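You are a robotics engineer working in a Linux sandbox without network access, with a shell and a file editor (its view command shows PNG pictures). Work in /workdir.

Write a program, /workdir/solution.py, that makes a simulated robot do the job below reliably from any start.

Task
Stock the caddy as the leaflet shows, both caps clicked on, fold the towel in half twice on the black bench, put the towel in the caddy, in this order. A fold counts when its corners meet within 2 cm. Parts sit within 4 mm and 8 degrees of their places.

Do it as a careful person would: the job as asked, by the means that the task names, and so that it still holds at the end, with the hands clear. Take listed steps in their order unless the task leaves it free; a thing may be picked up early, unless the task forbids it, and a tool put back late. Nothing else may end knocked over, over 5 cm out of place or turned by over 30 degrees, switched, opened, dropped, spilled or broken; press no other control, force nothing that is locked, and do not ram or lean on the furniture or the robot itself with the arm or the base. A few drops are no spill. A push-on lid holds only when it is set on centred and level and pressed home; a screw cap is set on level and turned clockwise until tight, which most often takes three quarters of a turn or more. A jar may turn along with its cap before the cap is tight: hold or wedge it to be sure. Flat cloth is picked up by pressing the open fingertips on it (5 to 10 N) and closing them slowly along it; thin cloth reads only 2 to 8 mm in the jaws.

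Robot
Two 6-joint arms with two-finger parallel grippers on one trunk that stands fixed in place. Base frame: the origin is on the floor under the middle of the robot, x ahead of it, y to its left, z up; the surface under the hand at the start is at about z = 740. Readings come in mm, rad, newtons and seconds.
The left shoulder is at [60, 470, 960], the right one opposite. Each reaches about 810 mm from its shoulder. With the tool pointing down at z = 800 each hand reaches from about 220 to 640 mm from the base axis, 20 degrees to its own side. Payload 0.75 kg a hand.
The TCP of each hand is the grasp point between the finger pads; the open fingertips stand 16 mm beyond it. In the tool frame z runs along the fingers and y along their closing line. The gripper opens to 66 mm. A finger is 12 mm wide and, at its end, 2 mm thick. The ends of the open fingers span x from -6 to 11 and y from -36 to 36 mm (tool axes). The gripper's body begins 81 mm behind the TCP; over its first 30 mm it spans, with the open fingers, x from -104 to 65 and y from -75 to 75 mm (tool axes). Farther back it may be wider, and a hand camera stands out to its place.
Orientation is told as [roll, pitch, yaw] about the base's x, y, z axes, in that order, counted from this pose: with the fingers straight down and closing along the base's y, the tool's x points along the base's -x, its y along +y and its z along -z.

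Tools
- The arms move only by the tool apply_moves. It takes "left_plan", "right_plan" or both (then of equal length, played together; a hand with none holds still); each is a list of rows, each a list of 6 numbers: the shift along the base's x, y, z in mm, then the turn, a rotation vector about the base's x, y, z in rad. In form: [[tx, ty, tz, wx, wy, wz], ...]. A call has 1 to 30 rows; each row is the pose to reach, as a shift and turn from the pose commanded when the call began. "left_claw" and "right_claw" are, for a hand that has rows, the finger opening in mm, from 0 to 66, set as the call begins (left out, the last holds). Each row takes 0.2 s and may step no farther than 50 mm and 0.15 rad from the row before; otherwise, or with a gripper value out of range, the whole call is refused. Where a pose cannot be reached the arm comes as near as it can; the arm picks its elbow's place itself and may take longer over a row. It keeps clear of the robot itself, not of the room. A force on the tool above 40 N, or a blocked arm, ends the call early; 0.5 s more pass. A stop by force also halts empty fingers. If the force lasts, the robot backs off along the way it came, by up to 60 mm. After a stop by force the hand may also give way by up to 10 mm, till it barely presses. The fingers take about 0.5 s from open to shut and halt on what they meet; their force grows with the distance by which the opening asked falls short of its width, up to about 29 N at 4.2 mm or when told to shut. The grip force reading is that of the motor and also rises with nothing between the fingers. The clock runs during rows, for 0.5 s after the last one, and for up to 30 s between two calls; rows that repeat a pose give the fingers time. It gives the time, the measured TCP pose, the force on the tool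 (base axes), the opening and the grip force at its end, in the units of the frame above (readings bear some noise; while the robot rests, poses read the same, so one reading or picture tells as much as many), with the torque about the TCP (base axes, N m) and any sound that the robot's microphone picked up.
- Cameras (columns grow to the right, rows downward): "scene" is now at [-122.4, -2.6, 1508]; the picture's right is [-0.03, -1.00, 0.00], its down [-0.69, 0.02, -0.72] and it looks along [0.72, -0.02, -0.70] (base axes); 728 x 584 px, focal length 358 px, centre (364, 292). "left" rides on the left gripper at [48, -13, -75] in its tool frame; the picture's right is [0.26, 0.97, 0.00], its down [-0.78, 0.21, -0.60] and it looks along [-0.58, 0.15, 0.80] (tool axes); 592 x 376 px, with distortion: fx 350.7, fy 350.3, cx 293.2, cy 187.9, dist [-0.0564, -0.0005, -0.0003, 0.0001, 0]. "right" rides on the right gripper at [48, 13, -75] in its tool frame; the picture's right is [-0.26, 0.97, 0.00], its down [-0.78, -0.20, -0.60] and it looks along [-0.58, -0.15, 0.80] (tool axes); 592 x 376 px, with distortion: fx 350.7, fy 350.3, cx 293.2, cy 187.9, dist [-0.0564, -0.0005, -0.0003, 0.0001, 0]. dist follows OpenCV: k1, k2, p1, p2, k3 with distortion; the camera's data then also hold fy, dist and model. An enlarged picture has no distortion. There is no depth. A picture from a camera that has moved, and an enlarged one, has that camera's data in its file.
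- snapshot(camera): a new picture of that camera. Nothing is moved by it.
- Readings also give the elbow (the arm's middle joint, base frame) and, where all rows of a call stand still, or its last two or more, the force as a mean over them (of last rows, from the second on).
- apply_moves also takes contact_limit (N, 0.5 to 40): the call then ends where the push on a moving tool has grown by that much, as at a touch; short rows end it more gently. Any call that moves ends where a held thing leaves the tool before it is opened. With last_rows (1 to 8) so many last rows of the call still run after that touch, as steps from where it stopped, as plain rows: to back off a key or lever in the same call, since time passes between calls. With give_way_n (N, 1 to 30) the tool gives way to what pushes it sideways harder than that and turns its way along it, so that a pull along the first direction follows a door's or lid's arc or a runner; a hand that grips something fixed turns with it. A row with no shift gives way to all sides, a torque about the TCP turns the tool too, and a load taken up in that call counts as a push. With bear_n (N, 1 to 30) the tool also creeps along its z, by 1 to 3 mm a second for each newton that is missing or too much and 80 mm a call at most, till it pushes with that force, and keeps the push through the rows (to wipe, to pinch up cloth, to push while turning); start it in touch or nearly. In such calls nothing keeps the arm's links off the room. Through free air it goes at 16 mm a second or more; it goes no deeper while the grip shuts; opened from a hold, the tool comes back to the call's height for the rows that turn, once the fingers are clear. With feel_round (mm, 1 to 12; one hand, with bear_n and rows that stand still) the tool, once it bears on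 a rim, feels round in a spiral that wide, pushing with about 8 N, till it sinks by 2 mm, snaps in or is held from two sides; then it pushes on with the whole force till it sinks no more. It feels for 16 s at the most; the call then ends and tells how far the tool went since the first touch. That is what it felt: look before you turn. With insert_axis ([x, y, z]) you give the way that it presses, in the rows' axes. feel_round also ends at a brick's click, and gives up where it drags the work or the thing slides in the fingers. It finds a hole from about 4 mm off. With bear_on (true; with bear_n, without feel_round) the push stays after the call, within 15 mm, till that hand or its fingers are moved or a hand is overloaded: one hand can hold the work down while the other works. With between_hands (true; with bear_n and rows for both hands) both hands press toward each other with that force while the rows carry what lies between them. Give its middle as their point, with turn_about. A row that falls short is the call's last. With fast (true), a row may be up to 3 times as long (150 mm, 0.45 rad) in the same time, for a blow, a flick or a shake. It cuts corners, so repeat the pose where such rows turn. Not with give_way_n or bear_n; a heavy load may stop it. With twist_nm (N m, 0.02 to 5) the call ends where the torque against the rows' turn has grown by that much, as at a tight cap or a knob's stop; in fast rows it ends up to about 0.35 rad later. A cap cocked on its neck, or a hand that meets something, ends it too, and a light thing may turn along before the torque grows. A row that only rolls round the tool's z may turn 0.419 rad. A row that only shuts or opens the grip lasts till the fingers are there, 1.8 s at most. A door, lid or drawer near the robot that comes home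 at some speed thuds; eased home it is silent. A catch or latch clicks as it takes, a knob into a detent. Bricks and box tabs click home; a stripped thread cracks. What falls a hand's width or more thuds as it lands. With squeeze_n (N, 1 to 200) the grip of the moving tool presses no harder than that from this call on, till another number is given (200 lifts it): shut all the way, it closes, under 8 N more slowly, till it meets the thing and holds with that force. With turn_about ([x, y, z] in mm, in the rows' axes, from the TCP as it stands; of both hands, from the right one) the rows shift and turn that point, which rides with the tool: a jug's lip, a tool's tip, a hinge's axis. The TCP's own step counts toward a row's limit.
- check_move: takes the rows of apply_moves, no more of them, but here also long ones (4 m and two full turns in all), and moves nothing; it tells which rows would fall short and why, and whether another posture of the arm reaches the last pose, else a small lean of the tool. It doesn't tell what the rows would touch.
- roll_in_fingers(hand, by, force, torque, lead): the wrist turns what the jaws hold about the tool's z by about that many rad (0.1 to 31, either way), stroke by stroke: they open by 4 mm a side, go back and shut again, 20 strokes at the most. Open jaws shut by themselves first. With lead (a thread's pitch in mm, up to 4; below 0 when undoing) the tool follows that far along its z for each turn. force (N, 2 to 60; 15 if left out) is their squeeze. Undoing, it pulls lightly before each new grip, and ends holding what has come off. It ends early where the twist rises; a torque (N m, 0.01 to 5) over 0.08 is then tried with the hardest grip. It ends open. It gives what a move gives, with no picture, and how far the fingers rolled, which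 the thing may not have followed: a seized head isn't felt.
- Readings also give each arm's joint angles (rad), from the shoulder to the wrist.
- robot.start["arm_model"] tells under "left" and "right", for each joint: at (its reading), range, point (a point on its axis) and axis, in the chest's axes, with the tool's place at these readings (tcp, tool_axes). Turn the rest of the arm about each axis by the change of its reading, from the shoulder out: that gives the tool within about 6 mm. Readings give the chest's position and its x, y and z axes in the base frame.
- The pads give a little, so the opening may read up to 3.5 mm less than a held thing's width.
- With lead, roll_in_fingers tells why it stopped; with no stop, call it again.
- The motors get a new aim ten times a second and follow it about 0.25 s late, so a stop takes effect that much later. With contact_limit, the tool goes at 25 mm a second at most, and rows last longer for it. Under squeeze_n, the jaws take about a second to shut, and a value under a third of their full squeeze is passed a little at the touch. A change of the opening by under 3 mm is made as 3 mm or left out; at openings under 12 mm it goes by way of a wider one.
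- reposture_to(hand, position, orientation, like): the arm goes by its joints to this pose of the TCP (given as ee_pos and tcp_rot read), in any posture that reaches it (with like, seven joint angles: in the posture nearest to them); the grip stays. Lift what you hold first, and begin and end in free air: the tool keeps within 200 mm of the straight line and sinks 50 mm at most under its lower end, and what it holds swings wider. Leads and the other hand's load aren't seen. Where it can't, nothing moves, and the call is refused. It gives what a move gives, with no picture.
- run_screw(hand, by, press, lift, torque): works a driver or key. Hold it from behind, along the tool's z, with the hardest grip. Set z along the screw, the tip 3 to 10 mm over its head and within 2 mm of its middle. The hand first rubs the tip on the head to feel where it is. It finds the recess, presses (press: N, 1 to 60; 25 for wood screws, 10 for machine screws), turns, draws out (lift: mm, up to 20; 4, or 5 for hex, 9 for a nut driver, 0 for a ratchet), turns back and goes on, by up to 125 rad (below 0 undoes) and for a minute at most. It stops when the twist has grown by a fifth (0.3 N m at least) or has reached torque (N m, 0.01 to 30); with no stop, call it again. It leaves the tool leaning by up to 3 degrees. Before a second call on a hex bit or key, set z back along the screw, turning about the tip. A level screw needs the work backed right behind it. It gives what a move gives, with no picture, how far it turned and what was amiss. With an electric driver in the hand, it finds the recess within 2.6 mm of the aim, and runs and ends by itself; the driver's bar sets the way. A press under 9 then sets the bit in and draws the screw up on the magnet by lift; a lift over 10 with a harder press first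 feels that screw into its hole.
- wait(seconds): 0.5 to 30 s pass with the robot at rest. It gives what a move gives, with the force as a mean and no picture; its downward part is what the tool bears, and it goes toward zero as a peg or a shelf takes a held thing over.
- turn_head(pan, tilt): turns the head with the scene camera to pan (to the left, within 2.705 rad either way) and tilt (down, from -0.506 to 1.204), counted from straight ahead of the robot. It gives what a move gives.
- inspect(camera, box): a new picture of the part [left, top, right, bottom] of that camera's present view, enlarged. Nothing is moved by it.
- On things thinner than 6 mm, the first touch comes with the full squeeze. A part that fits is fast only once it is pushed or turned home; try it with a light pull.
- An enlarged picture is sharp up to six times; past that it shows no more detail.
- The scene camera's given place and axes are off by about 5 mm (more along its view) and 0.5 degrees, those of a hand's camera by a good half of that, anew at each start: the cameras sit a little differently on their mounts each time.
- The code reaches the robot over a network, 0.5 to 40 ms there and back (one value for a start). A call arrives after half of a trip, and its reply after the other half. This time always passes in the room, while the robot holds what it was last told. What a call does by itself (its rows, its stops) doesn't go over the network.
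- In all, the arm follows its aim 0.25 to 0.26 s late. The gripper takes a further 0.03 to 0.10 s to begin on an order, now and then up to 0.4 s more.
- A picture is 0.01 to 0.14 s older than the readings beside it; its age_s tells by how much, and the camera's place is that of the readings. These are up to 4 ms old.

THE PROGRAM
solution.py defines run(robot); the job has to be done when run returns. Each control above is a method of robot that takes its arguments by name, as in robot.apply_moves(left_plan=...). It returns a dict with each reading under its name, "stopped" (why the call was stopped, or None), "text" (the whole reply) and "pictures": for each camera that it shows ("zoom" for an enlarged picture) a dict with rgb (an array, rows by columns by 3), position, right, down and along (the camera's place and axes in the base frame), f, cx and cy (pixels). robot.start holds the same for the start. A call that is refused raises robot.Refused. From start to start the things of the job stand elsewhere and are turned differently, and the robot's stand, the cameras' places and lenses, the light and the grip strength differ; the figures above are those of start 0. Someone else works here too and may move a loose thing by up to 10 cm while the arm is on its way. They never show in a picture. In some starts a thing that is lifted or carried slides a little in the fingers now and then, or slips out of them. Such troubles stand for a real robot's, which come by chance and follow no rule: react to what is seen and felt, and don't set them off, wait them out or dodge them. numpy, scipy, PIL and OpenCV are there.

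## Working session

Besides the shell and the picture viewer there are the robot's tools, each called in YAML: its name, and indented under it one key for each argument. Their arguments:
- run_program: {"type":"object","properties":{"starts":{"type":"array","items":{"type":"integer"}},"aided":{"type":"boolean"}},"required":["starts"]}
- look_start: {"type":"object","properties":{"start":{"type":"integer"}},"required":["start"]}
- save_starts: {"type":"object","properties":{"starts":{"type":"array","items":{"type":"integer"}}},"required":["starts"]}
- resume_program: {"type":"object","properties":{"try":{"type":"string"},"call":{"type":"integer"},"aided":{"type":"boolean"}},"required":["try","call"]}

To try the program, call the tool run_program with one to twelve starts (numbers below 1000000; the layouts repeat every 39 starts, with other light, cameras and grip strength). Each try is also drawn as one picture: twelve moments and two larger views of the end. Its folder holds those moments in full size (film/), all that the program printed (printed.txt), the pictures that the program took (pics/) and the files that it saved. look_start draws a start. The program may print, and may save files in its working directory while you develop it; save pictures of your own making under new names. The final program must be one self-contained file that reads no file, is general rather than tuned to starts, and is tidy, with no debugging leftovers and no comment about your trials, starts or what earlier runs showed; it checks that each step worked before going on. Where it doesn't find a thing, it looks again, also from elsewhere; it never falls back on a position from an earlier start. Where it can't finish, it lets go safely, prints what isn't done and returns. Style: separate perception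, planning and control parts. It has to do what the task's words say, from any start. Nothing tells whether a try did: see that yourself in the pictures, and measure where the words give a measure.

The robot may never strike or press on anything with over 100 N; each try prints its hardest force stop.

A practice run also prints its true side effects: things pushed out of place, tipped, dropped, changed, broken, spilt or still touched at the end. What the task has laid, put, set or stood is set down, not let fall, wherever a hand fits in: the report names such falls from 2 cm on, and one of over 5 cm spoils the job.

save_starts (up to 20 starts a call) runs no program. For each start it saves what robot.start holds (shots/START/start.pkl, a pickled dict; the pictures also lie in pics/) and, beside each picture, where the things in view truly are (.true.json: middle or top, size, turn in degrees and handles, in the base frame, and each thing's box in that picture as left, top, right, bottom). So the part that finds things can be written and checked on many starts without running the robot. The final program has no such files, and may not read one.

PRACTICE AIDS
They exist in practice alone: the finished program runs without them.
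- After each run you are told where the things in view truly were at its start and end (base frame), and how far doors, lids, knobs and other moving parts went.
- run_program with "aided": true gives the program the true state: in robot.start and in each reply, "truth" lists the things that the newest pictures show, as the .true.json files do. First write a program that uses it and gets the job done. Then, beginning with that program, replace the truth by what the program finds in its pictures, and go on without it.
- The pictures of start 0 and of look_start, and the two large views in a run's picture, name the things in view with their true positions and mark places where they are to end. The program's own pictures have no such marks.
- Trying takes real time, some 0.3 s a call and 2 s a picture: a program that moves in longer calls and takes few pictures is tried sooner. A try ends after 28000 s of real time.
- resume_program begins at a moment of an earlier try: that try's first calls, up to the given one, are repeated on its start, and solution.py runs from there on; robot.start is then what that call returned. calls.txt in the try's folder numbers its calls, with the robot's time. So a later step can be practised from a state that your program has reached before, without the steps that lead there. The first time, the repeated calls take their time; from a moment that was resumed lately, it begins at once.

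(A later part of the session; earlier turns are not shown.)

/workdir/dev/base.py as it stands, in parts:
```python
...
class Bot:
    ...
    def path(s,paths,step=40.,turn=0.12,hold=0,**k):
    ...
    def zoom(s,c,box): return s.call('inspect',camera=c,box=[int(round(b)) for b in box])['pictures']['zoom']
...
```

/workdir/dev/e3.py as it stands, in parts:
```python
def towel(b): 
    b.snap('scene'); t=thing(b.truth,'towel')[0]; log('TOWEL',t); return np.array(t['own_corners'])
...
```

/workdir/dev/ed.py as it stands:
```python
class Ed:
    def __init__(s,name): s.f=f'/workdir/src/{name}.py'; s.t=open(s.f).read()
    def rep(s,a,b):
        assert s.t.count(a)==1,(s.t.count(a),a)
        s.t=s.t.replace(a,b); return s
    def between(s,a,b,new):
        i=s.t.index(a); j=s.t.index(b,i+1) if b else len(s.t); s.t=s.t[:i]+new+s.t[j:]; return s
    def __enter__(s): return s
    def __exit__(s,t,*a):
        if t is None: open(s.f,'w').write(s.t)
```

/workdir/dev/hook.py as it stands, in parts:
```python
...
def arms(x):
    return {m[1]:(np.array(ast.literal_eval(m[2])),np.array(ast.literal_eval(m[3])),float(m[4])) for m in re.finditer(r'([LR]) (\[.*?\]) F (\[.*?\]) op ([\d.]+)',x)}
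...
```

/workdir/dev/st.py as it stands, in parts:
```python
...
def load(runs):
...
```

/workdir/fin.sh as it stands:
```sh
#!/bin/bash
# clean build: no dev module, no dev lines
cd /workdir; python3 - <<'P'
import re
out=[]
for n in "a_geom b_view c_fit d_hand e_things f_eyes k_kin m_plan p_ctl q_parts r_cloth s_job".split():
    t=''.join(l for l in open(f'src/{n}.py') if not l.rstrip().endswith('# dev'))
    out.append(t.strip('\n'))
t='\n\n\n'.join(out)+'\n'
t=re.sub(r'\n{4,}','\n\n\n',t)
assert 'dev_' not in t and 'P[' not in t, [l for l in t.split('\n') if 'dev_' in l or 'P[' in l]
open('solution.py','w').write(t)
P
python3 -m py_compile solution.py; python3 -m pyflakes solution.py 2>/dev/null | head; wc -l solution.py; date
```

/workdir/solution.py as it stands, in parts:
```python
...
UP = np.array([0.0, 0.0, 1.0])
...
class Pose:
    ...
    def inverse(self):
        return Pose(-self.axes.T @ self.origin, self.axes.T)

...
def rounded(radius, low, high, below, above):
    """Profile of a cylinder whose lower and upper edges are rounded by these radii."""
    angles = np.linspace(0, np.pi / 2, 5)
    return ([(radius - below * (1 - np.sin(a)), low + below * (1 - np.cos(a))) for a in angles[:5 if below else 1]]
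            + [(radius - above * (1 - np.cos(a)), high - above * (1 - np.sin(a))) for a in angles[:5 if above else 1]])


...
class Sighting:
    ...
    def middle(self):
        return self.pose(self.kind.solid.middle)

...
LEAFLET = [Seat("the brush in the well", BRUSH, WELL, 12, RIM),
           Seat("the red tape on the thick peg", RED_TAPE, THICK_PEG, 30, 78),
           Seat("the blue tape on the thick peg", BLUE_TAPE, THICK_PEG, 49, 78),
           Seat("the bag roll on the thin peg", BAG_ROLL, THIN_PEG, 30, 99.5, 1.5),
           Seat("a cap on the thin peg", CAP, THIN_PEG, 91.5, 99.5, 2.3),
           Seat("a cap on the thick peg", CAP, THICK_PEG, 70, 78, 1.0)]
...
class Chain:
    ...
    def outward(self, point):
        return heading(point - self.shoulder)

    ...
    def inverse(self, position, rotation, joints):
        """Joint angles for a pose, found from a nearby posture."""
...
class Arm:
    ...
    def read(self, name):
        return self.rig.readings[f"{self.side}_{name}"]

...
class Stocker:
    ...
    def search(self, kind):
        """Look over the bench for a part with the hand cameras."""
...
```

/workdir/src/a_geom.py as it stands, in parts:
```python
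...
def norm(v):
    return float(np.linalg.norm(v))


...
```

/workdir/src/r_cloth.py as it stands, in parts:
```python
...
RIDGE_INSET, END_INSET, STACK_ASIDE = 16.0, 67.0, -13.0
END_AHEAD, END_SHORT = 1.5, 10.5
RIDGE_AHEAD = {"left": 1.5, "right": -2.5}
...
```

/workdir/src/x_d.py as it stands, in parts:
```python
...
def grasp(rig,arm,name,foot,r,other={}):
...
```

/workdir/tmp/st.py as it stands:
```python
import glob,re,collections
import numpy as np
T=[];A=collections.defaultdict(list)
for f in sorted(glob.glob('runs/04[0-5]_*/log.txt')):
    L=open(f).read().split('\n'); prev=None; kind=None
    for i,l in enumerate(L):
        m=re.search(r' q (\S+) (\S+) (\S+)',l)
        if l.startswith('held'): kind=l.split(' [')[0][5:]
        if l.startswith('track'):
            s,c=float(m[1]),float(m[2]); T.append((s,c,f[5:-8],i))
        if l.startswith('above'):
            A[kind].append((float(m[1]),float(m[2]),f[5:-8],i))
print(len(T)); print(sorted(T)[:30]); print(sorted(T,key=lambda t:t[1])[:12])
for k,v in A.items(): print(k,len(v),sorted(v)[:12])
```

View /workdir/tmp/m.png

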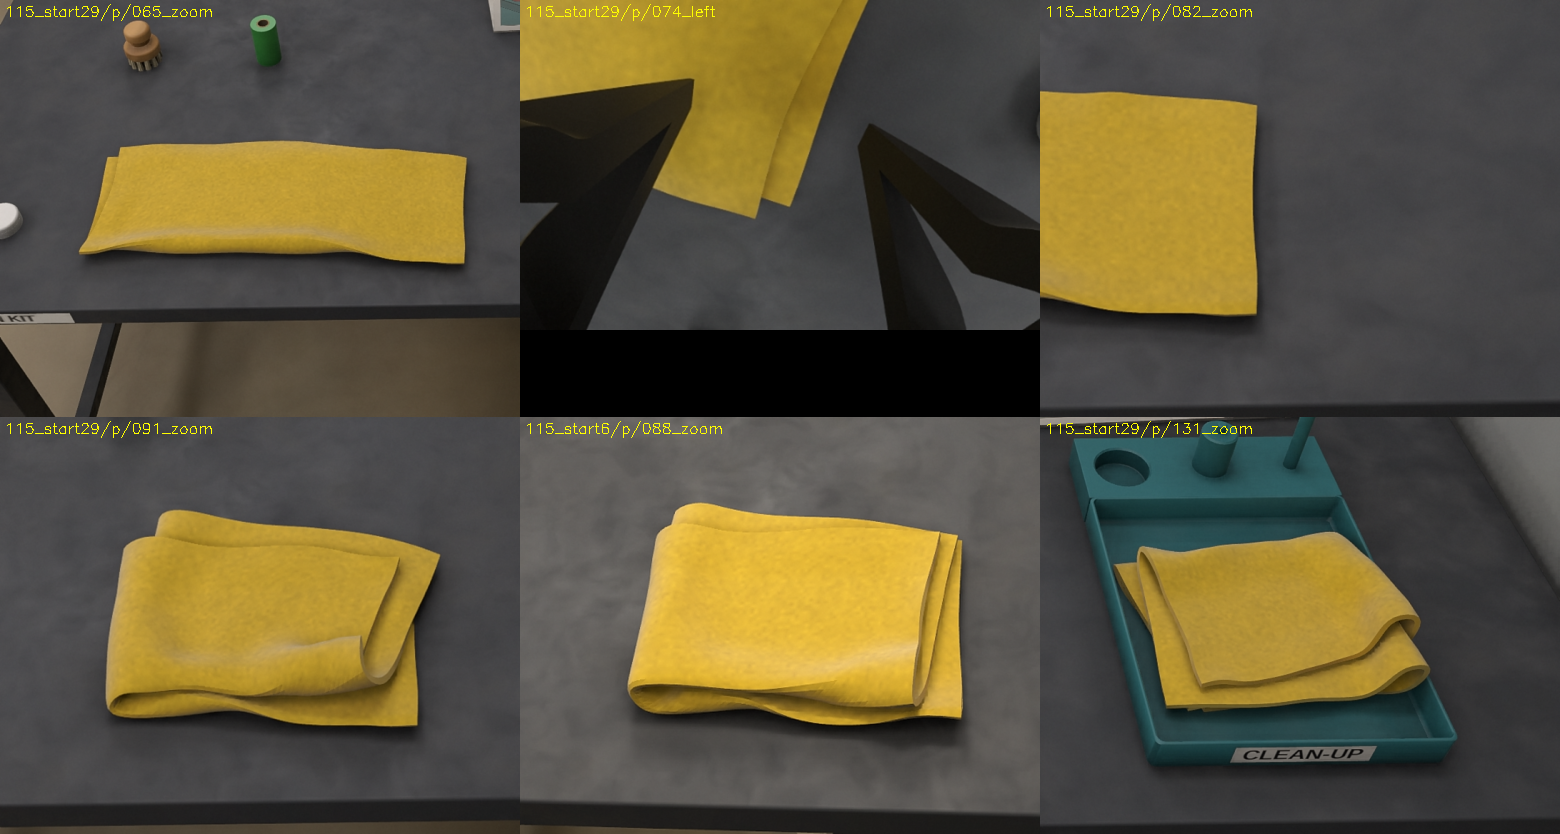

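```bash
cd /workdir && python3 - <<'P'
import sys; sys.path.insert(0,'dev')
from st import load
import numpy as np,re,ast
np.set_printoptions(linewidth=200,suppress=True,precision=1)
for name,runs in (('full',['075','077','079','084','097']),('harness',['087','098','099','115'])):
    R=[d for d in load(runs) if '2' in d and 'F1' in d and d['s2']<35]
    A=np.array([d['2'].ravel() for d in R]); print(name,len(R),'F2 mean',A.mean(0),'sd',A.std(0))
    print('  3rd-2nd x',(A[:,4]-A[:,2]).mean().round(1),(A[:,4]-A[:,2]).std().round(1),' 3rd-top',(A[:,4:]-A[:,:2]).mean(0),(A[:,4:]-A[:,:2]).std(0), 'F1 left',np.mean([d['F1'][0] for d in R],0))
    T=np.array([d['3'].ravel() for d in R if '3' in d]); print('  tray mean',T.mean(0),'sd',T.std(0), 'spreads',sorted(d['s3'] for d in R if '3' in d)[-8:], 'bench',sorted(min(d['s2'],d.get('sW',99)) for d in R)[-8:])
    if name=='full':
        def spread(M): 
            C=np.r_[[[0,0]],M]; return max(np.linalg.norm(a-b) for a in C for b in C)
        for dy in (0,1.5,3,4.5):
            print('  dy',dy,[ (dx,sum(spread(d['2']+[[dx,dy],[0,0],[dx,dy]])>20 for d in R), sum(spread(d['3']+[[dx,dy],[0,0],[dx,dy]])>20 for d in R if '3' in d)) for dx in (-2,0,2,4)])
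P
```

```text
full 48 F2 mean [ -2.8  -1.1   2.3 -11.1   1.4 -12.2] sd [4.9 3.4 2.6 1.6 4.2 3.5]
  3rd-2nd x -0.9 3.4  3rd-top [  4.2 -11.1] [3.4 1.6] F1 left [  5.8 -11.9]
  tray mean [ 1.   2.6  3.2 -9.8  4.6 -6.9] sd [4.7 7.9 2.7 3.3 4.8 5.5] spreads [20, 20, 20, 20, 20, 22, 22, 24] bench [17, 17, 17, 18, 19, 20, 20, 21]
  dy 0 [(-2, np.int64(1), np.int64(8)), (0, np.int64(2), np.int64(6)), (2, np.int64(4), np.int64(7)), (4, np.int64(3), np.int64(9))]
  dy 1.5 [(-2, np.int64(1), np.int64(11)), (0, np.int64(1), np.int64(10)), (2, np.int64(2), np.int64(10)), (4, np.int64(3), np.int64(10))]
  dy 3 [(-2, np.int64(3), np.int64(17)), (0, np.int64(2), np.int64(17)), (2, np.int64(1), np.int64(15)), (4, np.int64(0), np.int64(17))]
  dy 4.5 [(-2, np.int64(4), np.int64(23)), (0, np.int64(3), np.int64(22)), (2, np.int64(2), np.int64(22)), (4, np.int64(3), np.int64(22))]
harness 33 F2 mean [ -3.8   1.6   1.6 -10.7   1.  -10.3] sd [7.7 3.7 2.7 1.7 6.2 4.5]
  3rd-2nd x -0.6 6.3  3rd-top [  4.7 -12. ] [3.2 3.2] F1 left [  6.2 -12. ]
  tray mean [-0.3  2.1  2.1 -7.6  3.5 -5.2] sd [5.6 5.8 2.6 4.4 5.6 6.7] spreads [16, 16, 16, 16, 17, 18, 18, 30] bench [17, 17, 18, 18, 19, 23, 24, 30]
```

```bash
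cd /workdir && python3 - <<'P'
import sys; sys.path.insert(0,'dev')
from st import load
import numpy as np
for name,runs in (('full',['075','077','079','084','097']),('harness',['073','081','082','087','098','099','115'])):
    R=sorted([d for d in load(runs) if '2' in d and '3' in d and d['s2']<27],key=lambda d:d['2'][0,1])
    print(name); 
    for lo,hi in ((-20,-4),(-4,-2),(-2,0),(0,2),(2,4),(4,6),(6,20)):
        S=[d for d in R if lo<=d['2'][0,1]<hi]
        print(' ',lo,hi,' '.join(f"{int(d['3'][0,1])}/{d['s3']}" for d in S))
P
```

```text
full
  -20 -4 -8/16 -13/20 -19/22 -8/19 -7/15 -10/19 -9/17 -7/15 -10/17
  -4 -2 5/17 6/17 7/20 10/19 -1/15 5/12 4/20 -6/14
  -2 0 8/20 10/16 11/20 -2/13 0/13 3/14 7/15 6/17
  0 2 7/17 -1/12 0/14 0/9 14/24 6/13 8/13 10/16 2/14 8/16 4/13
  2 4 7/18 11/19 -1/17 13/20 9/17 5/15 17/22 8/17
  4 6 9/17 8/16 8/14
  6 20 -10/13
harness
  -20 -4 -12/23 -15/19 -13/17 -4/13 -4/15
  -4 -2 -5/13 -3/11 -9/15 -7/14 9/17 -6/14
  -2 0 0/11 -3/11 1/11 1/8 -8/13 -7/15 2/9 1/18 5/14 -10/18
  0 2 7/18 2/18 7/20 5/20 -3/15 4/16 12/18 4/15 -1/7 4/14 5/17 3/12 1/11 0/10 4/10 4/13 9/15 2/16
  2 4 7/12 3/17 7/12 5/10 4/13 1/13 4/12 4/10 -2/16 10/10
  4 6 18/22 5/9 3/8 7/16 11/13 4/14 6/15 5/13
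  6 20 3/14 8/13 3/8 7/18 -1/7 8/14 7/16 -5/17 7/18
```

```bash
cd /workdir && python3 - <<'P'
import sys,glob,re; sys.path.insert(0,'dev')
from st import load
import numpy as np
for n in ['073','075','077','079','081','082','084','087','097','098','099','115']:
    R=[d for d in load([n]) if '2' in d and '3' in d and 'W' in d and d['s2']<27]
    if not R: continue
    src=open(glob.glob(f'runs/{n}_*/solution.py')[0]).read()
    st=re.search(r'STOWING = (.*?)\n\n',src,re.S)[1]; sp=re.search(r'STACK_PINCH = (.*)',src)[1]
    print(n,len(R),hash(st)%1000,sp[5:32],'F2y',np.mean([d['2'][0,1] for d in R]).round(1),'W-2',np.mean([(d['W']-d['2'])[0,1] for d in R]).round(1),'3-W',[int((d['3']-d['W'])[0,1]) for d in R],'s3',np.mean([d['s3'] for d in R]).round(1))
P
```

```text
073 12 394 (66, 12, 0.26, 48, 28, 7.5, F2y 0.4 W-2 3.7 3-W [3, -4, 2, -10, -5, -3, 3, 1, -3, -5, -3, -1] s3 16.1
075 8 394 (66, 12, 0.26, 48, 28, 7.5, F2y 0.1 W-2 3.6 3-W [8, -20, -18, 0, 12, 6, 3, 5] s3 18.1
077 8 394 (66, 12, 0.26, 48, 28, 7.5, F2y 1.4 W-2 3.4 3-W [-3, 4, 6, 3, -7, 2, 8, -5] s3 16.9
079 12 394 (66, 12, 0.26, 48, 28, 30,  F2y -3.2 W-2 3.6 3-W [-5, 11, 10, 2, -5, -8, 4, -5, -3, -3, 9, -3] s3 15.9
081 11 394 (66, 12, 0.26, 48, 28, 30,  F2y -1.2 W-2 2.8 3-W [-7, 2, -1, -6, -4, -5, 14, -6, -1, 9, 2] s3 14.6
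082 11 394 (66, 12, 0.26, 48, 28, 30,  F2y 1.0 W-2 3.4 3-W [10, 4, -7, -2, 0, -11, -14, -3, -9, -4, -3] s3 13.6
084 9 849 (66, 12, 0.26, 48, 28, 30,  F2y -0.1 W-2 3.0 3-W [-8, 1, 3, 10, -2, -4, 0, -1, 1] s3 15.2
097 11 849 (66, 12, 0.26, 48, 28, 30,  F2y -2.2 W-2 3.2 3-W [1, 3, -7, 5, -7, 5, 3, 1, 5, 3, -5] s3 16.4
098 11 849 (66, 12, 0.26, 48, 28, 30,  F2y -0.8 W-2 2.9 3-W [-1, -3, -3, -5, -9, -3, 2, -3, 1, -7, 0] s3 13.2
099 10 849 (66, 12, 0.26, 48, 28, 30,  F2y 3.2 W-2 3.2 3-W [-4, -11, -1, 0, -5, -4, 1, 0, -8, 2] s3 12.2
115 11 849 (66, 12, 0.26, 48, 28, 30,  F2y 2.8 W-2 3.0 3-W [-4, 5, 1, -4, -2, -15, 0, 1, -3, 0, 4] s3 13.9
```

```bash
cd /workdir && sed -i 's/^END_AHEAD, END_SHORT = 1.5, 10.5/END_AHEAD, END_SHORT = 1.5, 9.0/' src/r_cloth.py && ./fin.sh && diff final_v3.py solution.py; awk 'length>120' solution.py | wc -l; awk 'length>120 {print FILENAME": "FNR": "length}' src/{a_geom,b_view,c_fit,d_hand,e_things,f_eyes,k_kin,m_plan,p_ctl,q_parts,r_cloth,s_job}.py | head -30
```

```text
2234 solution.py
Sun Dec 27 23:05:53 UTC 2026
1859a1860
> END_AHEAD, END_SHORT = 1.5, 9.0
1883c1884
< RIDGE_PINCH = Pinch(54, 3.0, 0.0, 0, 0, 9.5, 1.5, 7.5)
---
> RIDGE_PINCH = Pinch(54, 3.0, 0.0, 0, 0, 9.5, 1.5, 6.7)
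1904c1905
<         folds = int(np.clip(np.round(np.log2(TOWEL_LENGTH * TOWEL_WIDTH / rough.area)), 0, 2))
---
>         folds = sum(rough.area < share * TOWEL_LENGTH * TOWEL_WIDTH for share in (0.56, 0.34))
1960c1961
<             self.misses, self.bunches = self.misses + missed, self.bunches + bunched
---
>             self.misses, self.bunches, self.smoothings = self.misses + missed, self.bunches + bunched, 0
1989c1990
<         arms = list(self.holding)
---
>         arms, span = list(self.holding), self.span()
1996a1998,1999
>             if self.holding:
>                 self.unhook(arm, span)
1999a2003,2019
>     def span(self):
>         """How far the left hand is to the left of the right one."""
>         return self.rig.left.pose()[0][1] - self.rig.right.pose()[0][1]
> 
>     def unhook(self, arm, span):
>         """While the towel keeps the hands from parting, the left one draws it taut and the open one wrings it off."""
>         rig = self.rig
>         for attempt in range(4):
>             if self.span() - span > 42 + 20 * attempt:
>                 return
>             if attempt == 0:
>                 rig.send({arm: [(arm.aim[0] + 18 * UP, arm.aim[1])]})
>             position, axes = rig.left.aim
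>             rig.send({rig.left: [(position + [0, far, 0], axes) for far in (10, 20, 30)]})
>             position, axes = arm.aim
>             rig.send(split_long_steps({arm: [(position, axes @ turn([0, 0, roll])) for roll in (1.4, -1.4, 0)]}))
> 
2091c2111
<         goal = goal + 1.45 * drawn + rest.edge(hem, ahead) - hem + (stray @ ahead + 1.5) * ahead
---
>         goal = goal + 1.45 * drawn + rest.edge(hem, ahead) - hem + (stray @ ahead + END_AHEAD) * ahead
2093c2113
<         start, end = position + fingertip(axes), at_height(goal + (way.reach + 7.5) * left, BENCH + 30)
---
>         start, end = position + fingertip(axes), at_height(goal + (way.reach + END_SHORT) * left, BENCH + 30)
2187c2207
<         for _ in range(setbacks + 5):
---
>         for _ in range(setbacks + 8):
15
src/e_things.py: 27: 123
src/e_things.py: 252: 126
src/e_things.py: 288: 122
src/k_kin.py: 38: 123
src/m_plan.py: 117: 122
src/m_plan.py: 118: 124
src/m_plan.py: 162: 121
src/p_ctl.py: 76: 122
src/q_parts.py: 7: 122
src/q_parts.py: 97: 122
src/q_parts.py: 98: 121
src/q_parts.py: 170: 191
src/q_parts.py: 243: 124
src/q_parts.py: 253: 130
src/q_parts.py: 296: 124
src/q_parts.py: 495: 126
src/q_parts.py: 595: 125
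src/r_cloth.py: 314: 121
src/s_job.py: 21: 121
src/s_job.py: 58: 136
```

```bash
cd /workdir && cp solution.py /tmp/before.py && for f in e_things k_kin m_plan p_ctl q_parts r_cloth s_job; do awk -v f=$f 'length>120 && !/# dev$/ {print f":"FNR":"$0}' src/$f.py; done
```

```text
e_things:27:BRUSH = Kind("brush", Solid([rounded(15.9, 38.2, 56, 5, 5), rounded(22, 16.4, 30.4, 0.3, 4.8)]), (20, 40, 0.28), 31, 36, 4)
e_things:252:        outside = np.maximum(np.abs(x * np.cos(yaw) + y * np.sin(yaw)) - 165, np.abs(y * np.cos(yaw) - x * np.sin(yaw)) - 110)
e_things:288:        self.left = max([lengthwise, -lengthwise, np.cross(UP, lengthwise), np.cross(lengthwise, UP)], key=lambda v: v[1])
k_kin:38:        wrist = np.hypot(norm(offset[:2]) - self.hand_length * np.sin(leans), offset[2] + self.hand_length * np.cos(leans))
m_plan:117:    options = [(abs(lean) + onward(lean) + 0.2 * abs(swing) + 0.03 * abs(shift), chain.outward(foot) + swing, lean, shift)
m_plan:118:               for lean in np.arange(-10, 28) * 0.04 for swing in np.radians(np.arange(-105, 106, 7.5)) for shift in shifts]
m_plan:162:        return 10 * np.maximum(giving - lean, 0) + 1.3 * np.maximum(taking, 0) + 0.05 * np.maximum(giving - lean, taking)
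p_ctl:76:        """Make the commanded pose known again, and turn a flipped wrist back if told to. The hand must be in free air."""
q_parts:7:LOOKOUTS = [(270, 500, -1.7), (270, 420, 0), (260, 270, 2.35), (290, 190, 0), (470, 420, 0), (450, 170, 0), (600, 330, 0)]
q_parts:98:            self.go_over(arm, grasp.tcp(foot, grasp.hover), grasp.rotation, level, **{f"{arm.side}_claw": grasp.opening})
q_parts:243:        self.arm, self.helper = sorted(self.rig.arms.values(), key=lambda arm: norm(arm.chain.shoulder - self.caddy.origin))
q_parts:253:        likely = sorted((part for part in self.parts if part.kind is kind), key=lambda part: self.arm.chain.least_lean(part.foot))
q_parts:296:        """A part near this point that lies on its side, leans in the well or is propped on something, if seen that well."""
s_job:21:                if -120 < towel.depth(spot) < -25 and spot[0] > towel.middle[0] - 100 and caddy.inverse()(spot)[1] > 135]
s_job:58:        steps += [(seat.name, lambda seat=seat: stocker.advance(seat), lambda seat=seat: seat in stocker.filled, 5) for seat in LEAFLET]
```

```bash
cd /workdir && python3 - <<'P'
import sys; sys.path.insert(0,'dev')
from ed import Ed
def wrap(mod,*pairs):
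    with Ed(mod) as e:
        for a,b,ind in pairs: e.rep(a+' '+b,a+'\n'+' '*ind+b)
wrap('e_things',("rounded(22, 16.4, 30.4, 0.3, 4.8)]),","(20, 40, 0.28), 31, 36, 4)",13),
 ("y * np.sin(yaw)) - 165,","np.abs(y * np.cos(yaw)",29),
 ("np.cross(lengthwise, UP)],","key=lambda v: v[1])",24))
wrap('k_kin',("self.hand_length * np.sin(leans),","offset[2] + self.hand_length",25))
wrap('m_plan',("0.03 * abs(shift),","chain.outward(foot) + swing",16),("np.arange(-105, 106, 7.5))","for shift in shifts]",15))
with Ed('m_plan') as e:
    e.rep("return 10 * np.maximum(giving - lean, 0) + 1.3 * np.maximum(taking, 0) + 0.05 * np.maximum(giving - lean, taking)",
          "return (10 * np.maximum(giving - lean, 0) + 1.3 * np.maximum(taking, 0)\n                + 0.05 * np.maximum(giving - lean, taking))")
with Ed('p_ctl') as e:
    e.rep('"""Make the commanded pose known again, and turn a flipped wrist back if told to. The hand must be in free air."""','"""In free air, make the commanded pose known again, and turn a flipped wrist back if told to."""')
wrap('q_parts',("(290, 190, 0),","(470, 420, 0), (450",12),("grasp.rotation, level,",'**{f"{arm.side}_claw": grasp.opening})',25),
 ("sorted(self.rig.arms.values(),","key=lambda arm: norm(arm.chain.shoulder - self.caddy.origin))",39),
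 ("if part.kind is kind),","key=lambda part: self.arm.chain.least_lean",24))
with Ed('q_parts') as e:
    e.rep('"""A part near this point that lies on its side, leans in the well or is propped on something, if seen that well."""','"""A part near here that lies on its side, leans in the well or is propped on something, if seen that well."""')
wrap('s_job',("spot[0] > towel.middle[0] - 100","and caddy.inverse()",16),("seat in stocker.filled, 5)","for seat in LEAFLET]",18))
P
./fin.sh; awk 'length>120' solution.py | wc -l; python3 - <<'P'
import ast
def norm(f):
    t=ast.parse(open(f).read())
    for n in ast.walk(t):
        if isinstance(n,(ast.FunctionDef,ast.ClassDef,ast.Module)) and ast.get_docstring(n): n.body=n.body[1:]
    return ast.dump(t)
print('same code:',norm('/tmp/before.py')==norm('/workdir/solution.py'))
P
cp solution.py final_v4.py; mkdir -p bak/v6 && cp src/*.py bak/v6/; grep -n -E "open\(|dev_|truth|import " solution.py
```

```text
2247 solution.py
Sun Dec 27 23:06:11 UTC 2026
0
same code: True
6:import copy
8:import cv2
9:import numpy as np
10:from scipy.spatial.transform import Rotation
```

run_program:
  starts: [3025,3026,3027,3028,3029,3030,3031,3032,3033,3034,3035,3036]

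```text
start 3025: the program ran to its end; ended at 536 s after 496 calls; force stops 0; side effects: none; picture: runs/116_start3025/film.png
truly, at the start (base frame, mm): round brush middle [423.0, 231.0, 768.0], turned 116.0 degrees; red tape roll middle [308.0, 250.0, 749.0], turned -131.0 degrees; blue tape roll middle [674.0, 166.0, 749.0], turned -164.0 degrees; waste bag roll middle [429.0, 372.0, 770.0], turned -118.0 degrees; peg cap middle [504.0, 214.0, 748.0], turned -39.0 degrees; peg cap middle [359.0, 356.0, 748.0], turned -88.0 degrees; towel middle [427.0, -97.0, 743.0], its own corners [[278.0, 114.0, 743.0], [273.0, -288.0, 743.0], [569.0, -302.0, 743.0], [575.0, 100.0, 743.0]], 100% lying open; black bench top [564.0, -80.0, 740.0], turned 0.0 degrees; caddy top [410.0, -425.0, 744.0], turned -90.0 degrees
truly, at the end (base frame, mm): round brush middle [570.0, -353.0, 780.0], turned 42.0 degrees; red tape roll middle [573.0, -429.0, 779.0], turned 156.0 degrees; blue tape roll middle [573.0, -430.0, 798.0], turned 113.0 degrees; waste bag roll middle [572.0, -499.0, 800.0], turned 137.0 degrees; peg cap middle [572.0, -429.0, 818.0], turned -115.0 degrees; peg cap middle [572.0, -499.0, 840.0], turned 172.0 degrees; towel middle [402.0, -442.0, 759.0], its own corners [[323.0, -365.0, 766.0], [319.0, -364.0, 747.0], [316.0, -358.0, 752.0], [315.0, -358.0, 759.0]], 26% lying open; black bench top [564.0, -80.0, 740.0], turned 0.0 degrees; caddy top [410.0, -425.0, 744.0], turned -90.0 degrees; caddy middle [448.0, -425.0, 790.0], turned -90.0 degrees
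The caddy is stocked and the folded towel lies in it.

start 3026: the program ran to its end; ended at 522 s after 484 calls; force stops 0; side effects: none; picture: runs/116_start3026/film.png
truly, at the start (base frame, mm): round brush middle [291.0, 258.0, 768.0], turned -108.0 degrees; red tape roll middle [744.0, 230.0, 749.0], turned -55.0 degrees; blue tape roll middle [450.0, 245.0, 749.0], turned 56.0 degrees; waste bag roll middle [440.0, 438.0, 770.0], turned -33.0 degrees; peg cap middle [629.0, 247.0, 748.0], turned -99.0 degrees; peg cap middle [562.0, 209.0, 748.0], turned -4.0 degrees; towel middle [432.0, -39.0, 743.0], its own corners [[295.0, 180.0, 743.0], [267.0, -221.0, 743.0], [563.0, -251.0, 743.0], [590.0, 150.0, 743.0]], 100% lying open; black bench top [564.0, -30.0, 740.0], turned 0.0 degrees; caddy top [410.0, -375.0, 744.0], turned -90.0 degrees; caddy middle [448.0, -375.0, 790.0], turned -90.0 degrees
truly, at the end (base frame, mm): round brush middle [571.0, -303.0, 780.0], turned -159.0 degrees; red tape roll middle [573.0, -379.0, 779.0], turned -139.0 degrees; blue tape roll middle [573.0, -379.0, 798.0], turned -16.0 degrees; waste bag roll middle [572.0, -449.0, 800.0], turned -139.0 degrees; peg cap middle [572.0, -449.0, 840.0], turned 173.0 degrees; peg cap middle [572.0, -379.0, 818.0], turned -80.0 degrees; towel middle [400.0, -387.0, 757.0], its own corners [[327.0, -304.0, 769.0], [324.0, -300.0, 747.0], [324.0, -289.0, 751.0], [321.0, -296.0, 760.0]], 26% lying open; black bench top [564.0, -30.0, 740.0], turned 0.0 degrees; caddy top [410.0, -375.0, 744.0], turned -90.0 degrees; caddy middle [448.0, -375.0, 790.0], turned -90.0 degrees
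truly, parts that move: mailer tuck flap turns from 90 (shut) to 0 (open) degrees: -0 at the start, -0 to -0 on the way, -0 at the end
The caddy is stocked and the folded towel lies in it.

start 3027: the program ran to its end; ended at 524 s after 489 calls; force stops 0; side effects: none; picture: runs/116_start3027/film.png
truly, at the start (base frame, mm): round brush middle [567.0, 232.0, 768.0], turned -48.0 degrees; red tape roll middle [506.0, 330.0, 749.0], turned 169.0 degrees; blue tape roll middle [345.0, 360.0, 749.0], turned 75.0 degrees; waste bag roll middle [491.0, 457.0, 770.0], turned -115.0 degrees; peg cap middle [345.0, 238.0, 748.0], turned 170.0 degrees; peg cap middle [652.0, 282.0, 748.0], turned 64.0 degrees; towel middle [512.0, -27.0, 743.0], its own corners [[361.0, 182.0, 743.0], [360.0, -220.0, 743.0], [657.0, -230.0, 743.0], [657.0, 172.0, 743.0]], 100% lying open; black bench top [614.0, -30.0, 740.0], turned 0.0 degrees; caddy top [460.0, -375.0, 744.0], turned -90.0 degrees; caddy middle [498.0, -375.0, 790.0], turned -90.0 degrees
truly, at the end (base frame, mm): round brush middle [621.0, -303.0, 780.0], turned -114.0 degrees; red tape roll middle [623.0, -378.0, 779.0], turned 90.0 degrees; blue tape roll middle [622.0, -380.0, 798.0], turned 0.0 degrees; waste bag roll middle [623.0, -449.0, 800.0], turned 145.0 degrees; peg cap middle [622.0, -449.0, 840.0], turned 105.0 degrees; peg cap middle [622.0, -379.0, 818.0], turned -15.0 degrees; towel middle [456.0, -380.0, 758.0], its own corners [[372.0, -302.0, 767.0], [382.0, -301.0, 747.0], [376.0, -295.0, 752.0], [369.0, -294.0, 759.0]], 27% lying open; black bench top [614.0, -30.0, 740.0], turned 0.0 degrees; caddy top [460.0, -375.0, 744.0], turned -90.0 degrees; caddy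 middle [498.0, -375.0, 790.0], turned -90.0 degrees
The caddy is stocked and the folded towel lies in it.

start 3028: the program ran to its end; ended at 515 s after 490 calls; force stops 0; side effects: none; picture: runs/116_start3028/film.png
truly, at the start (base frame, mm): round brush middle [351.0, 306.0, 768.0], turned 95.0 degrees; red tape roll middle [502.0, 402.0, 749.0], turned -20.0 degrees; blue tape roll middle [710.0, 199.0, 749.0], turned -81.0 degrees; waste bag roll middle [342.0, 386.0, 770.0], turned 170.0 degrees; peg cap middle [579.0, 289.0, 748.0], turned 138.0 degrees; peg cap middle [304.0, 463.0, 748.0], turned -26.0 degrees; towel middle [454.0, -32.0, 743.0], its own corners [[289.0, 168.0, 743.0], [313.0, -233.0, 743.0], [610.0, -226.0, 743.0], [586.0, 175.0, 743.0]], 100% lying open; black bench top [564.0, -30.0, 740.0], turned 0.0 degrees; caddy top [410.0, -375.0, 744.0], turned -90.0 degrees; caddy middle [448.0, -375.0, 790.0], turned -90.0 degrees
truly, at the end (base frame, mm): round brush middle [570.0, -304.0, 780.0], turned 34.0 degrees; red tape roll middle [573.0, -380.0, 779.0], turned -110.0 degrees; blue tape roll middle [573.0, -379.0, 798.0], turned -157.0 degrees; waste bag roll middle [572.0, -449.0, 800.0], turned 76.0 degrees; peg cap middle [572.0, -379.0, 818.0], turned 58.0 degrees; peg cap middle [572.0, -449.0, 840.0], turned -115.0 degrees; towel middle [399.0, -389.0, 758.0], its own corners [[319.0, -311.0, 765.0], [321.0, -307.0, 747.0], [320.0, -301.0, 752.0], [318.0, -305.0, 759.0]], 26% lying open; black bench top [564.0, -30.0, 740.0], turned 0.0 degrees; caddy top [410.0, -375.0, 744.0], turned -90.0 degrees; caddy middle [448.0, -375.0, 790.0], turned -90.0 degrees
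truly, parts that move: mailer tuck flap turns from 90 (shut) to 0 (open) degrees: -0 at the start, -0 to -0 on the way, -0 at the end
The caddy is stocked and the folded towel lies in it.

start 3029: the program ran to its end; ended at 512 s after 468 calls; force stops 0; side effects: none; picture: runs/116_start3029/film.png
truly, at the start (base frame, mm): round brush middle [318.0, 218.0, 768.0], turned 52.0 degrees; red tape roll middle [491.0, 274.0, 749.0], turned -162.0 degrees; blue tape roll middle [490.0, 405.0, 749.0], turned -164.0 degrees; waste bag roll middle [422.0, 269.0, 770.0], turned -80.0 degrees; peg cap middle [316.0, 344.0, 748.0], turned 76.0 degrees; peg cap middle [550.0, 197.0, 748.0], turned -121.0 degrees; towel middle [427.0, -93.0, 743.0], its own corners [[274.0, 115.0, 743.0], [276.0, -287.0, 743.0], [573.0, -295.0, 743.0], [571.0, 107.0, 743.0]], 100% lying open; black bench top [564.0, -80.0, 740.0], turned 0.0 degrees; caddy top [410.0, -425.0, 744.0], turned -90.0 degrees; caddy middle [448.0, -425.0, 790.0], turned -90.0 degrees; leaflet middle [770.0, -306.0, 873.0], turned -92.0 degrees
truly, at the end (base frame, mm): round brush middle [571.0, -352.0, 780.0], turned -9.0 degrees; red tape roll middle [573.0, -428.0, 779.0], turned 105.0 degrees; blue tape roll middle [573.0, -430.0, 798.0], turned 88.0 degrees; waste bag roll middle [573.0, -499.0, 800.0], turned 176.0 degrees; peg cap middle [573.0, -499.0, 840.0], turned -24.0 degrees; peg cap middle [573.0, -429.0, 818.0], turned 150.0 degrees; towel middle [432.0, -448.0, 760.0], its own corners [[343.0, -384.0, 765.0], [346.0, -383.0, 747.0], [341.0, -370.0, 750.0], [337.0, -376.0, 759.0]], 25% lying open; black bench top [564.0, -80.0, 740.0], turned 0.0 degrees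; caddy top [411.0, -426.0, 744.0], turned -90.0 degrees; caddy middle [448.0, -426.0, 790.0], turned -90.0 degrees
The caddy is stocked and the folded towel lies in it.

start 3030: the program ran to its end; ended at 527 s after 472 calls; force stops 0; side effects: none; picture: runs/116_start3030/film.png
truly, at the start (base frame, mm): round brush middle [417.0, 453.0, 768.0], turned -120.0 degrees; red tape roll middle [681.0, 152.0, 749.0], turned -125.0 degrees; blue tape roll middle [342.0, 334.0, 749.0], turned 35.0 degrees; waste bag roll middle [481.0, 223.0, 770.0], turned -109.0 degrees; peg cap middle [618.0, 357.0, 748.0], turned 127.0 degrees; peg cap middle [593.0, 235.0, 748.0], turned -39.0 degrees; towel middle [470.0, -26.0, 743.0], its own corners [[329.0, 191.0, 743.0], [309.0, -211.0, 743.0], [605.0, -236.0, 743.0], [625.0, 166.0, 743.0]], 100% lying open; black bench top [614.0, -30.0, 740.0], turned 0.0 degrees; caddy top [460.0, -375.0, 744.0], turned -90.0 degrees
truly, at the end (base frame, mm): round brush middle [623.0, -304.0, 780.0], turned 150.0 degrees; red tape roll middle [624.0, -379.0, 779.0], turned 160.0 degrees; blue tape roll middle [624.0, -380.0, 798.0], turned -42.0 degrees; waste bag roll middle [623.0, -449.0, 800.0], turned 172.0 degrees; peg cap middle [623.0, -449.0, 840.0], turned 31.0 degrees; peg cap middle [623.0, -379.0, 818.0], turned -116.0 degrees; towel middle [440.0, -385.0, 758.0], its own corners [[366.0, -300.0, 767.0], [366.0, -300.0, 747.0], [363.0, -292.0, 752.0], [362.0, -294.0, 759.0]], 26% lying open; black bench top [614.0, -30.0, 740.0], turned 0.0 degrees; caddy top [461.0, -375.0, 744.0], turned -90.0 degrees; caddy middle [499.0, -375.0, 790.0], turned -90.0 degrees
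The caddy is stocked and the folded towel lies in it.

start 3031: the program ran to its end; ended at 546 s after 493 calls; force stops 0; side effects: none; picture: runs/116_start3031/film.png
truly, at the start (base frame, mm): round brush middle [439.0, 344.0, 768.0], turned -94.0 degrees; red tape roll middle [672.0, 236.0, 749.0], turned 73.0 degrees; blue tape roll middle [485.0, 221.0, 749.0], turned 33.0 degrees; waste bag roll middle [741.0, 383.0, 770.0], turned 113.0 degrees; peg cap middle [572.0, 304.0, 748.0], turned 179.0 degrees; peg cap middle [514.0, 405.0, 748.0], turned -176.0 degrees; towel middle [467.0, -41.0, 743.0], its own corners [[321.0, 172.0, 743.0], [310.0, -230.0, 743.0], [607.0, -247.0, 743.0], [617.0, 154.0, 743.0]], 100% lying open; black bench top [614.0, -30.0, 740.0], turned 0.0 degrees; caddy top [460.0, -375.0, 744.0], turned -90.0 degrees; caddy middle [498.0, -375.0, 790.0], turned -90.0 degrees
truly, at the end (base frame, mm): round brush middle [621.0, -302.0, 780.0], turned -169.0 degrees; red tape roll middle [623.0, -380.0, 779.0], turned -7.0 degrees; blue tape roll middle [623.0, -379.0, 798.0], turned -38.0 degrees; waste bag roll middle [622.0, -449.0, 800.0], turned 12.0 degrees; peg cap middle [622.0, -379.0, 818.0], turned 94.0 degrees; peg cap middle [622.0, -449.0, 840.0], turned 83.0 degrees; towel middle [445.0, -390.0, 759.0], its own corners [[371.0, -306.0, 765.0], [370.0, -300.0, 747.0], [369.0, -297.0, 753.0], [374.0, -302.0, 759.0]], 26% lying open; black bench top [614.0, -30.0, 740.0], turned 0.0 degrees; caddy top [460.0, -375.0, 744.0], turned -90.0 degrees; caddy middle [498.0, -375.0, 790.0], turned -90.0 degrees
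The caddy is stocked and the folded towel lies in it.

start 3032: the program ran to its end; ended at 533 s after 491 calls; force stops 0; side effects: none; picture: runs/116_start3032/film.png
truly, at the start (base frame, mm): round brush middle [705.0, 365.0, 768.0], turned -7.0 degrees; red tape roll middle [392.0, 317.0, 749.0], turned -15.0 degrees; blue tape roll middle [491.0, 342.0, 749.0], turned 130.0 degrees; waste bag roll middle [706.0, 205.0, 770.0], turned 45.0 degrees; peg cap middle [445.0, 459.0, 748.0], turned -48.0 degrees; peg cap middle [409.0, 246.0, 748.0], turned 16.0 degrees; towel middle [528.0, -31.0, 743.0], its own corners [[379.0, 180.0, 743.0], [374.0, -222.0, 743.0], [670.0, -236.0, 743.0], [676.0, 166.0, 743.0]], 100% lying open; black bench top [664.0, -30.0, 740.0], turned 0.0 degrees; caddy top [510.0, -375.0, 744.0], turned -90.0 degrees
truly, at the end (base frame, mm): round brush middle [673.0, -305.0, 780.0], turned -85.0 degrees; red tape roll middle [673.0, -379.0, 779.0], turned -83.0 degrees; blue tape roll middle [673.0, -379.0, 798.0], turned 53.0 degrees; waste bag roll middle [672.0, -449.0, 800.0], turned -28.0 degrees; peg cap middle [672.0, -379.0, 818.0], turned -140.0 degrees; peg cap middle [672.0, -449.0, 840.0], turned -53.0 degrees; towel middle [509.0, -393.0, 759.0], its own corners [[423.0, -321.0, 765.0], [423.0, -324.0, 747.0], [418.0, -313.0, 751.0], [419.0, -316.0, 759.0]], 26% lying open; black bench top [664.0, -30.0, 740.0], turned 0.0 degrees; caddy top [510.0, -375.0, 744.0], turned -90.0 degrees; caddy middle [548.0, -375.0, 790.0], turned -90.0 degrees
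The caddy is stocked and the folded towel lies in it.

start 3033: the program ran to its end; ended at 534 s after 496 calls; force stops 0; side effects: none; picture: runs/116_start3033/film.png
truly, at the start (base frame, mm): round brush middle [310.0, 410.0, 768.0], turned 26.0 degrees; red tape roll middle [675.0, 265.0, 749.0], turned -99.0 degrees; blue tape roll middle [539.0, 311.0, 749.0], turned -87.0 degrees; waste bag roll middle [588.0, 238.0, 770.0], turned -40.0 degrees; peg cap middle [346.0, 257.0, 748.0], turned 78.0 degrees; peg cap middle [390.0, 355.0, 748.0], turned 82.0 degrees; towel middle [406.0, -28.0, 743.0], its own corners [[253.0, 180.0, 743.0], [255.0, -222.0, 743.0], [552.0, -230.0, 743.0], [550.0, 172.0, 743.0]], 100% lying open; black bench top [564.0, -30.0, 740.0], turned 0.0 degrees; caddy top [410.0, -375.0, 744.0], turned -90.0 degrees
truly, at the end (base frame, mm): round brush middle [572.0, -303.0, 780.0], turned -63.0 degrees; red tape roll middle [573.0, -379.0, 779.0], turned 164.0 degrees; blue tape roll middle [573.0, -379.0, 798.0], turned 178.0 degrees; waste bag roll middle [572.0, -449.0, 800.0], turned -139.0 degrees; peg cap middle [572.0, -379.0, 818.0], turned 6.0 degrees; peg cap middle [572.0, -449.0, 840.0], turned -19.0 degrees; towel middle [399.0, -387.0, 758.0], its own corners [[320.0, -306.0, 765.0], [323.0, -311.0, 747.0], [322.0, -294.0, 748.0], [317.0, -297.0, 759.0]], 26% lying open; black bench top [564.0, -30.0, 740.0], turned 0.0 degrees; caddy top [410.0, -375.0, 744.0], turned -90.0 degrees; caddy middle [448.0, -375.0, 790.0], turned -90.0 degrees
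The caddy is stocked and the folded towel lies in it.

start 3034: the program ran to its end; ended at 531 s after 486 calls; force stops 0; side effects: none; picture: runs/116_start3034/film.png
truly, at the start (base frame, mm): round brush middle [652.0, 402.0, 768.0], turned 179.0 degrees; red tape roll middle [551.0, 393.0, 749.0], turned -15.0 degrees; blue tape roll middle [382.0, 229.0, 749.0], turned -162.0 degrees; waste bag roll middle [349.0, 314.0, 770.0], turned -129.0 degrees; peg cap middle [482.0, 258.0, 748.0], turned 34.0 degrees; peg cap middle [561.0, 256.0, 748.0], turned -30.0 degrees; towel middle [480.0, -36.0, 743.0], its own corners [[314.0, 163.0, 743.0], [340.0, -238.0, 743.0], [637.0, -229.0, 743.0], [611.0, 172.0, 743.0]], 100% lying open; black bench top [614.0, -30.0, 740.0], turned 0.0 degrees; caddy top [460.0, -375.0, 744.0], turned -90.0 degrees
truly, at the end (base frame, mm): round brush middle [620.0, -303.0, 780.0], turned 91.0 degrees; red tape roll middle [623.0, -380.0, 779.0], turned -108.0 degrees; blue tape roll middle [623.0, -378.0, 798.0], turned 135.0 degrees; waste bag roll middle [622.0, -449.0, 800.0], turned 151.0 degrees; peg cap middle [622.0, -379.0, 818.0], turned -41.0 degrees; peg cap middle [622.0, -449.0, 840.0], turned -113.0 degrees; towel middle [447.0, -390.0, 758.0], its own corners [[372.0, -308.0, 766.0], [376.0, -304.0, 747.0], [375.0, -292.0, 751.0], [369.0, -302.0, 760.0]], 26% lying open; black bench top [614.0, -30.0, 740.0], turned 0.0 degrees; caddy top [460.0, -375.0, 744.0], turned -90.0 degrees; caddy middle [498.0, -375.0, 790.0], turned -90.0 degrees
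The caddy is stocked and the folded towel lies in it.

start 3035: the program ran to its end; ended at 531 s after 503 calls; force stops 0; side effects: none; picture: runs/116_start3035/film.png
truly, at the start (base frame, mm): round brush middle [355.0, 300.0, 768.0], turned -177.0 degrees; red tape roll middle [240.0, 232.0, 749.0], turned 104.0 degrees; blue tape roll middle [441.0, 380.0, 749.0], turned 118.0 degrees; waste bag roll middle [404.0, 223.0, 770.0], turned 135.0 degrees; peg cap middle [359.0, 405.0, 748.0], turned -56.0 degrees; peg cap middle [583.0, 207.0, 748.0], turned -145.0 degrees; towel middle [393.0, -95.0, 743.0], its own corners [[240.0, 113.0, 743.0], [242.0, -289.0, 743.0], [539.0, -297.0, 743.0], [537.0, 105.0, 743.0]], 100% lying open; black bench top [514.0, -80.0, 740.0], turned 0.0 degrees; caddy top [360.0, -425.0, 744.0], turned -90.0 degrees; caddy middle [398.0, -425.0, 790.0], turned -90.0 degrees; leaflet middle [718.0, -327.0, 873.0], turned -87.0 degrees
truly, at the end (base frame, mm): round brush middle [521.0, -353.0, 780.0], turned 108.0 degrees; red tape roll middle [523.0, -429.0, 779.0], turned 9.0 degrees; blue tape roll middle [523.0, -429.0, 798.0], turned 9.0 degrees; waste bag roll middle [523.0, -499.0, 800.0], turned 38.0 degrees; peg cap middle [522.0, -499.0, 840.0], turned -176.0 degrees; peg cap middle [522.0, -429.0, 818.0], turned 119.0 degrees; towel middle [362.0, -437.0, 758.0], its own corners [[277.0, -369.0, 766.0], [284.0, -360.0, 747.0], [275.0, -350.0, 751.0], [272.0, -357.0, 759.0]], 27% lying open; black bench top [514.0, -80.0, 740.0], turned 0.0 degrees; caddy top [360.0, -425.0, 744.0], turned -90.0 degrees; caddy middle [398.0, -425.0, 790.0], turned -90.0 degrees
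The caddy is stocked and the folded towel lies in it.

start 3036: the program ran to its end; ended at 528 s after 478 calls; force stops 0; side effects: none; picture: runs/116_start3036/film.png
truly, at the start (base frame, mm): round brush middle [547.0, 324.0, 768.0], turned -30.0 degrees; red tape roll middle [457.0, 328.0, 749.0], turned 52.0 degrees; blue tape roll middle [458.0, 230.0, 749.0], turned 93.0 degrees; waste bag roll middle [285.0, 375.0, 770.0], turned -94.0 degrees; peg cap middle [377.0, 254.0, 748.0], turned -42.0 degrees; peg cap middle [537.0, 445.0, 748.0], turned -96.0 degrees; towel middle [406.0, -43.0, 743.0], its own corners [[260.0, 170.0, 743.0], [249.0, -232.0, 743.0], [546.0, -249.0, 743.0], [556.0, 152.0, 743.0]], 100% lying open; black bench top [564.0, -30.0, 740.0], turned 0.0 degrees; caddy top [410.0, -375.0, 744.0], turned -90.0 degrees; caddy middle [448.0, -375.0, 790.0], turned -90.0 degrees
truly, at the end (base frame, mm): round brush middle [570.0, -302.0, 780.0], turned -113.0 degrees; red tape roll middle [572.0, -378.0, 779.0], turned -46.0 degrees; blue tape roll middle [572.0, -379.0, 798.0], turned 10.0 degrees; waste bag roll middle [572.0, -450.0, 800.0], turned 172.0 degrees; peg cap middle [572.0, -379.0, 818.0], turned -120.0 degrees; peg cap middle [572.0, -449.0, 840.0], turned 151.0 degrees; towel middle [394.0, -388.0, 758.0], its own corners [[320.0, -309.0, 772.0], [321.0, -303.0, 747.0], [320.0, -300.0, 752.0], [314.0, -292.0, 758.0]], 26% lying open; black bench top [564.0, -30.0, 740.0], turned 0.0 degrees; caddy top [410.0, -375.0, 744.0], turned -90.0 degrees; caddy middle [448.0, -375.0, 790.0], turned -90.0 degrees
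The caddy is stocked and the folded towel lies in it.
```

```bash
cd /workdir && cmp solution.py final_v4.py && cmp solution.py runs/116_start3025/solution.py && echo "solution.py is the tested text"; python3 - <<'P'
import numpy as np
C={3025:[[323,-365],[319,-364],[316,-358],[315,-358]],3026:[[327,-304],[324,-300],[324,-289],[321,-296]],3027:[[372,-302],[382,-301],[376,-295],[369,-294]],3028:[[319,-311],[321,-307],[320,-301],[318,-305]],3029:[[343,-384],[346,-383],[341,-370],[337,-376]],3030:[[366,-300],[366,-300],[363,-292],[362,-294]],3031:[[371,-306],[370,-300],[369,-297],[374,-302]],3032:[[423,-321],[423,-324],[418,-313],[419,-316]],3033:[[320,-306],[323,-311],[322,-294],[317,-297]],3034:[[372,-308],[376,-304],[375,-292],[369,-302]],3035:[[277,-369],[284,-360],[275,-350],[272,-357]],3036:[[320,-309],[321,-303],[320,-300],[314,-292]]}
for k,c in C.items():
    c=np.array(c); print(k,round(max(np.linalg.norm(a-b) for a in c for b in c),1),end=' | ')
P
echo; for d in runs/116_*; do echo "$(basename $d): $(tr '\n' '|' < $d/printed.txt)"; done; ls runs/116_start3029/pics | tail -8; ls runs/116_start3029/film
python3 - <<'P'
import glob,cv2,numpy as np
tiles=[]
for d in sorted(glob.glob('/workdir/runs/116_*')):
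    f=sorted(glob.glob(d+'/pics/*zoom.png'))[-1]; im=cv2.imread(f); im=cv2.resize(im,(400,320)); cv2.putText(im,d[-4:],(5,20),0,0.6,(0,255,255),2); tiles.append(im)
cv2.imwrite('/workdir/tmp/ends116.png',np.vstack([np.hstack(tiles[i:i+4]) for i in (0,4,8)]))
P
```

```text
solution.py is the tested text
3025 10.6 | 3026 15.3 | 3027 14.8 | 3028 10.0 | 3029 14.1 | 3030 8.5 | 3031 9.2 | 3032 12.1 | 3033 17.0 | 3034 16.3 | 3035 19.1 | 3036 18.0 | 
116_start3025: The caddy is stocked and the folded towel lies in it.|
116_start3026: The caddy is stocked and the folded towel lies in it.|
116_start3027: The caddy is stocked and the folded towel lies in it.|
116_start3028: The caddy is stocked and the folded towel lies in it.|
116_start3029: The caddy is stocked and the folded towel lies in it.|
116_start3030: The caddy is stocked and the folded towel lies in it.|
116_start3031: The caddy is stocked and the folded towel lies in it.|
116_start3032: The caddy is stocked and the folded towel lies in it.|
116_start3033: The caddy is stocked and the folded towel lies in it.|
116_start3034: The caddy is stocked and the folded towel lies in it.|
116_start3035: The caddy is stocked and the folded towel lies in it.|
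116_start3036: The caddy is stocked and the folded towel lies in it.|
488_zoom.json
488_zoom.png
491_right.json
491_right.png
509_zoom.json
509_zoom.png
510_zoom.json
510_zoom.png
00_0s.png
01_21s.png
02_50s.png
03_75s.png
04_107s.png
05_134s.png
06_166s.png
07_213s.png
08_263s.png
09_333s.png
10_420s.png
11_512s.png
```

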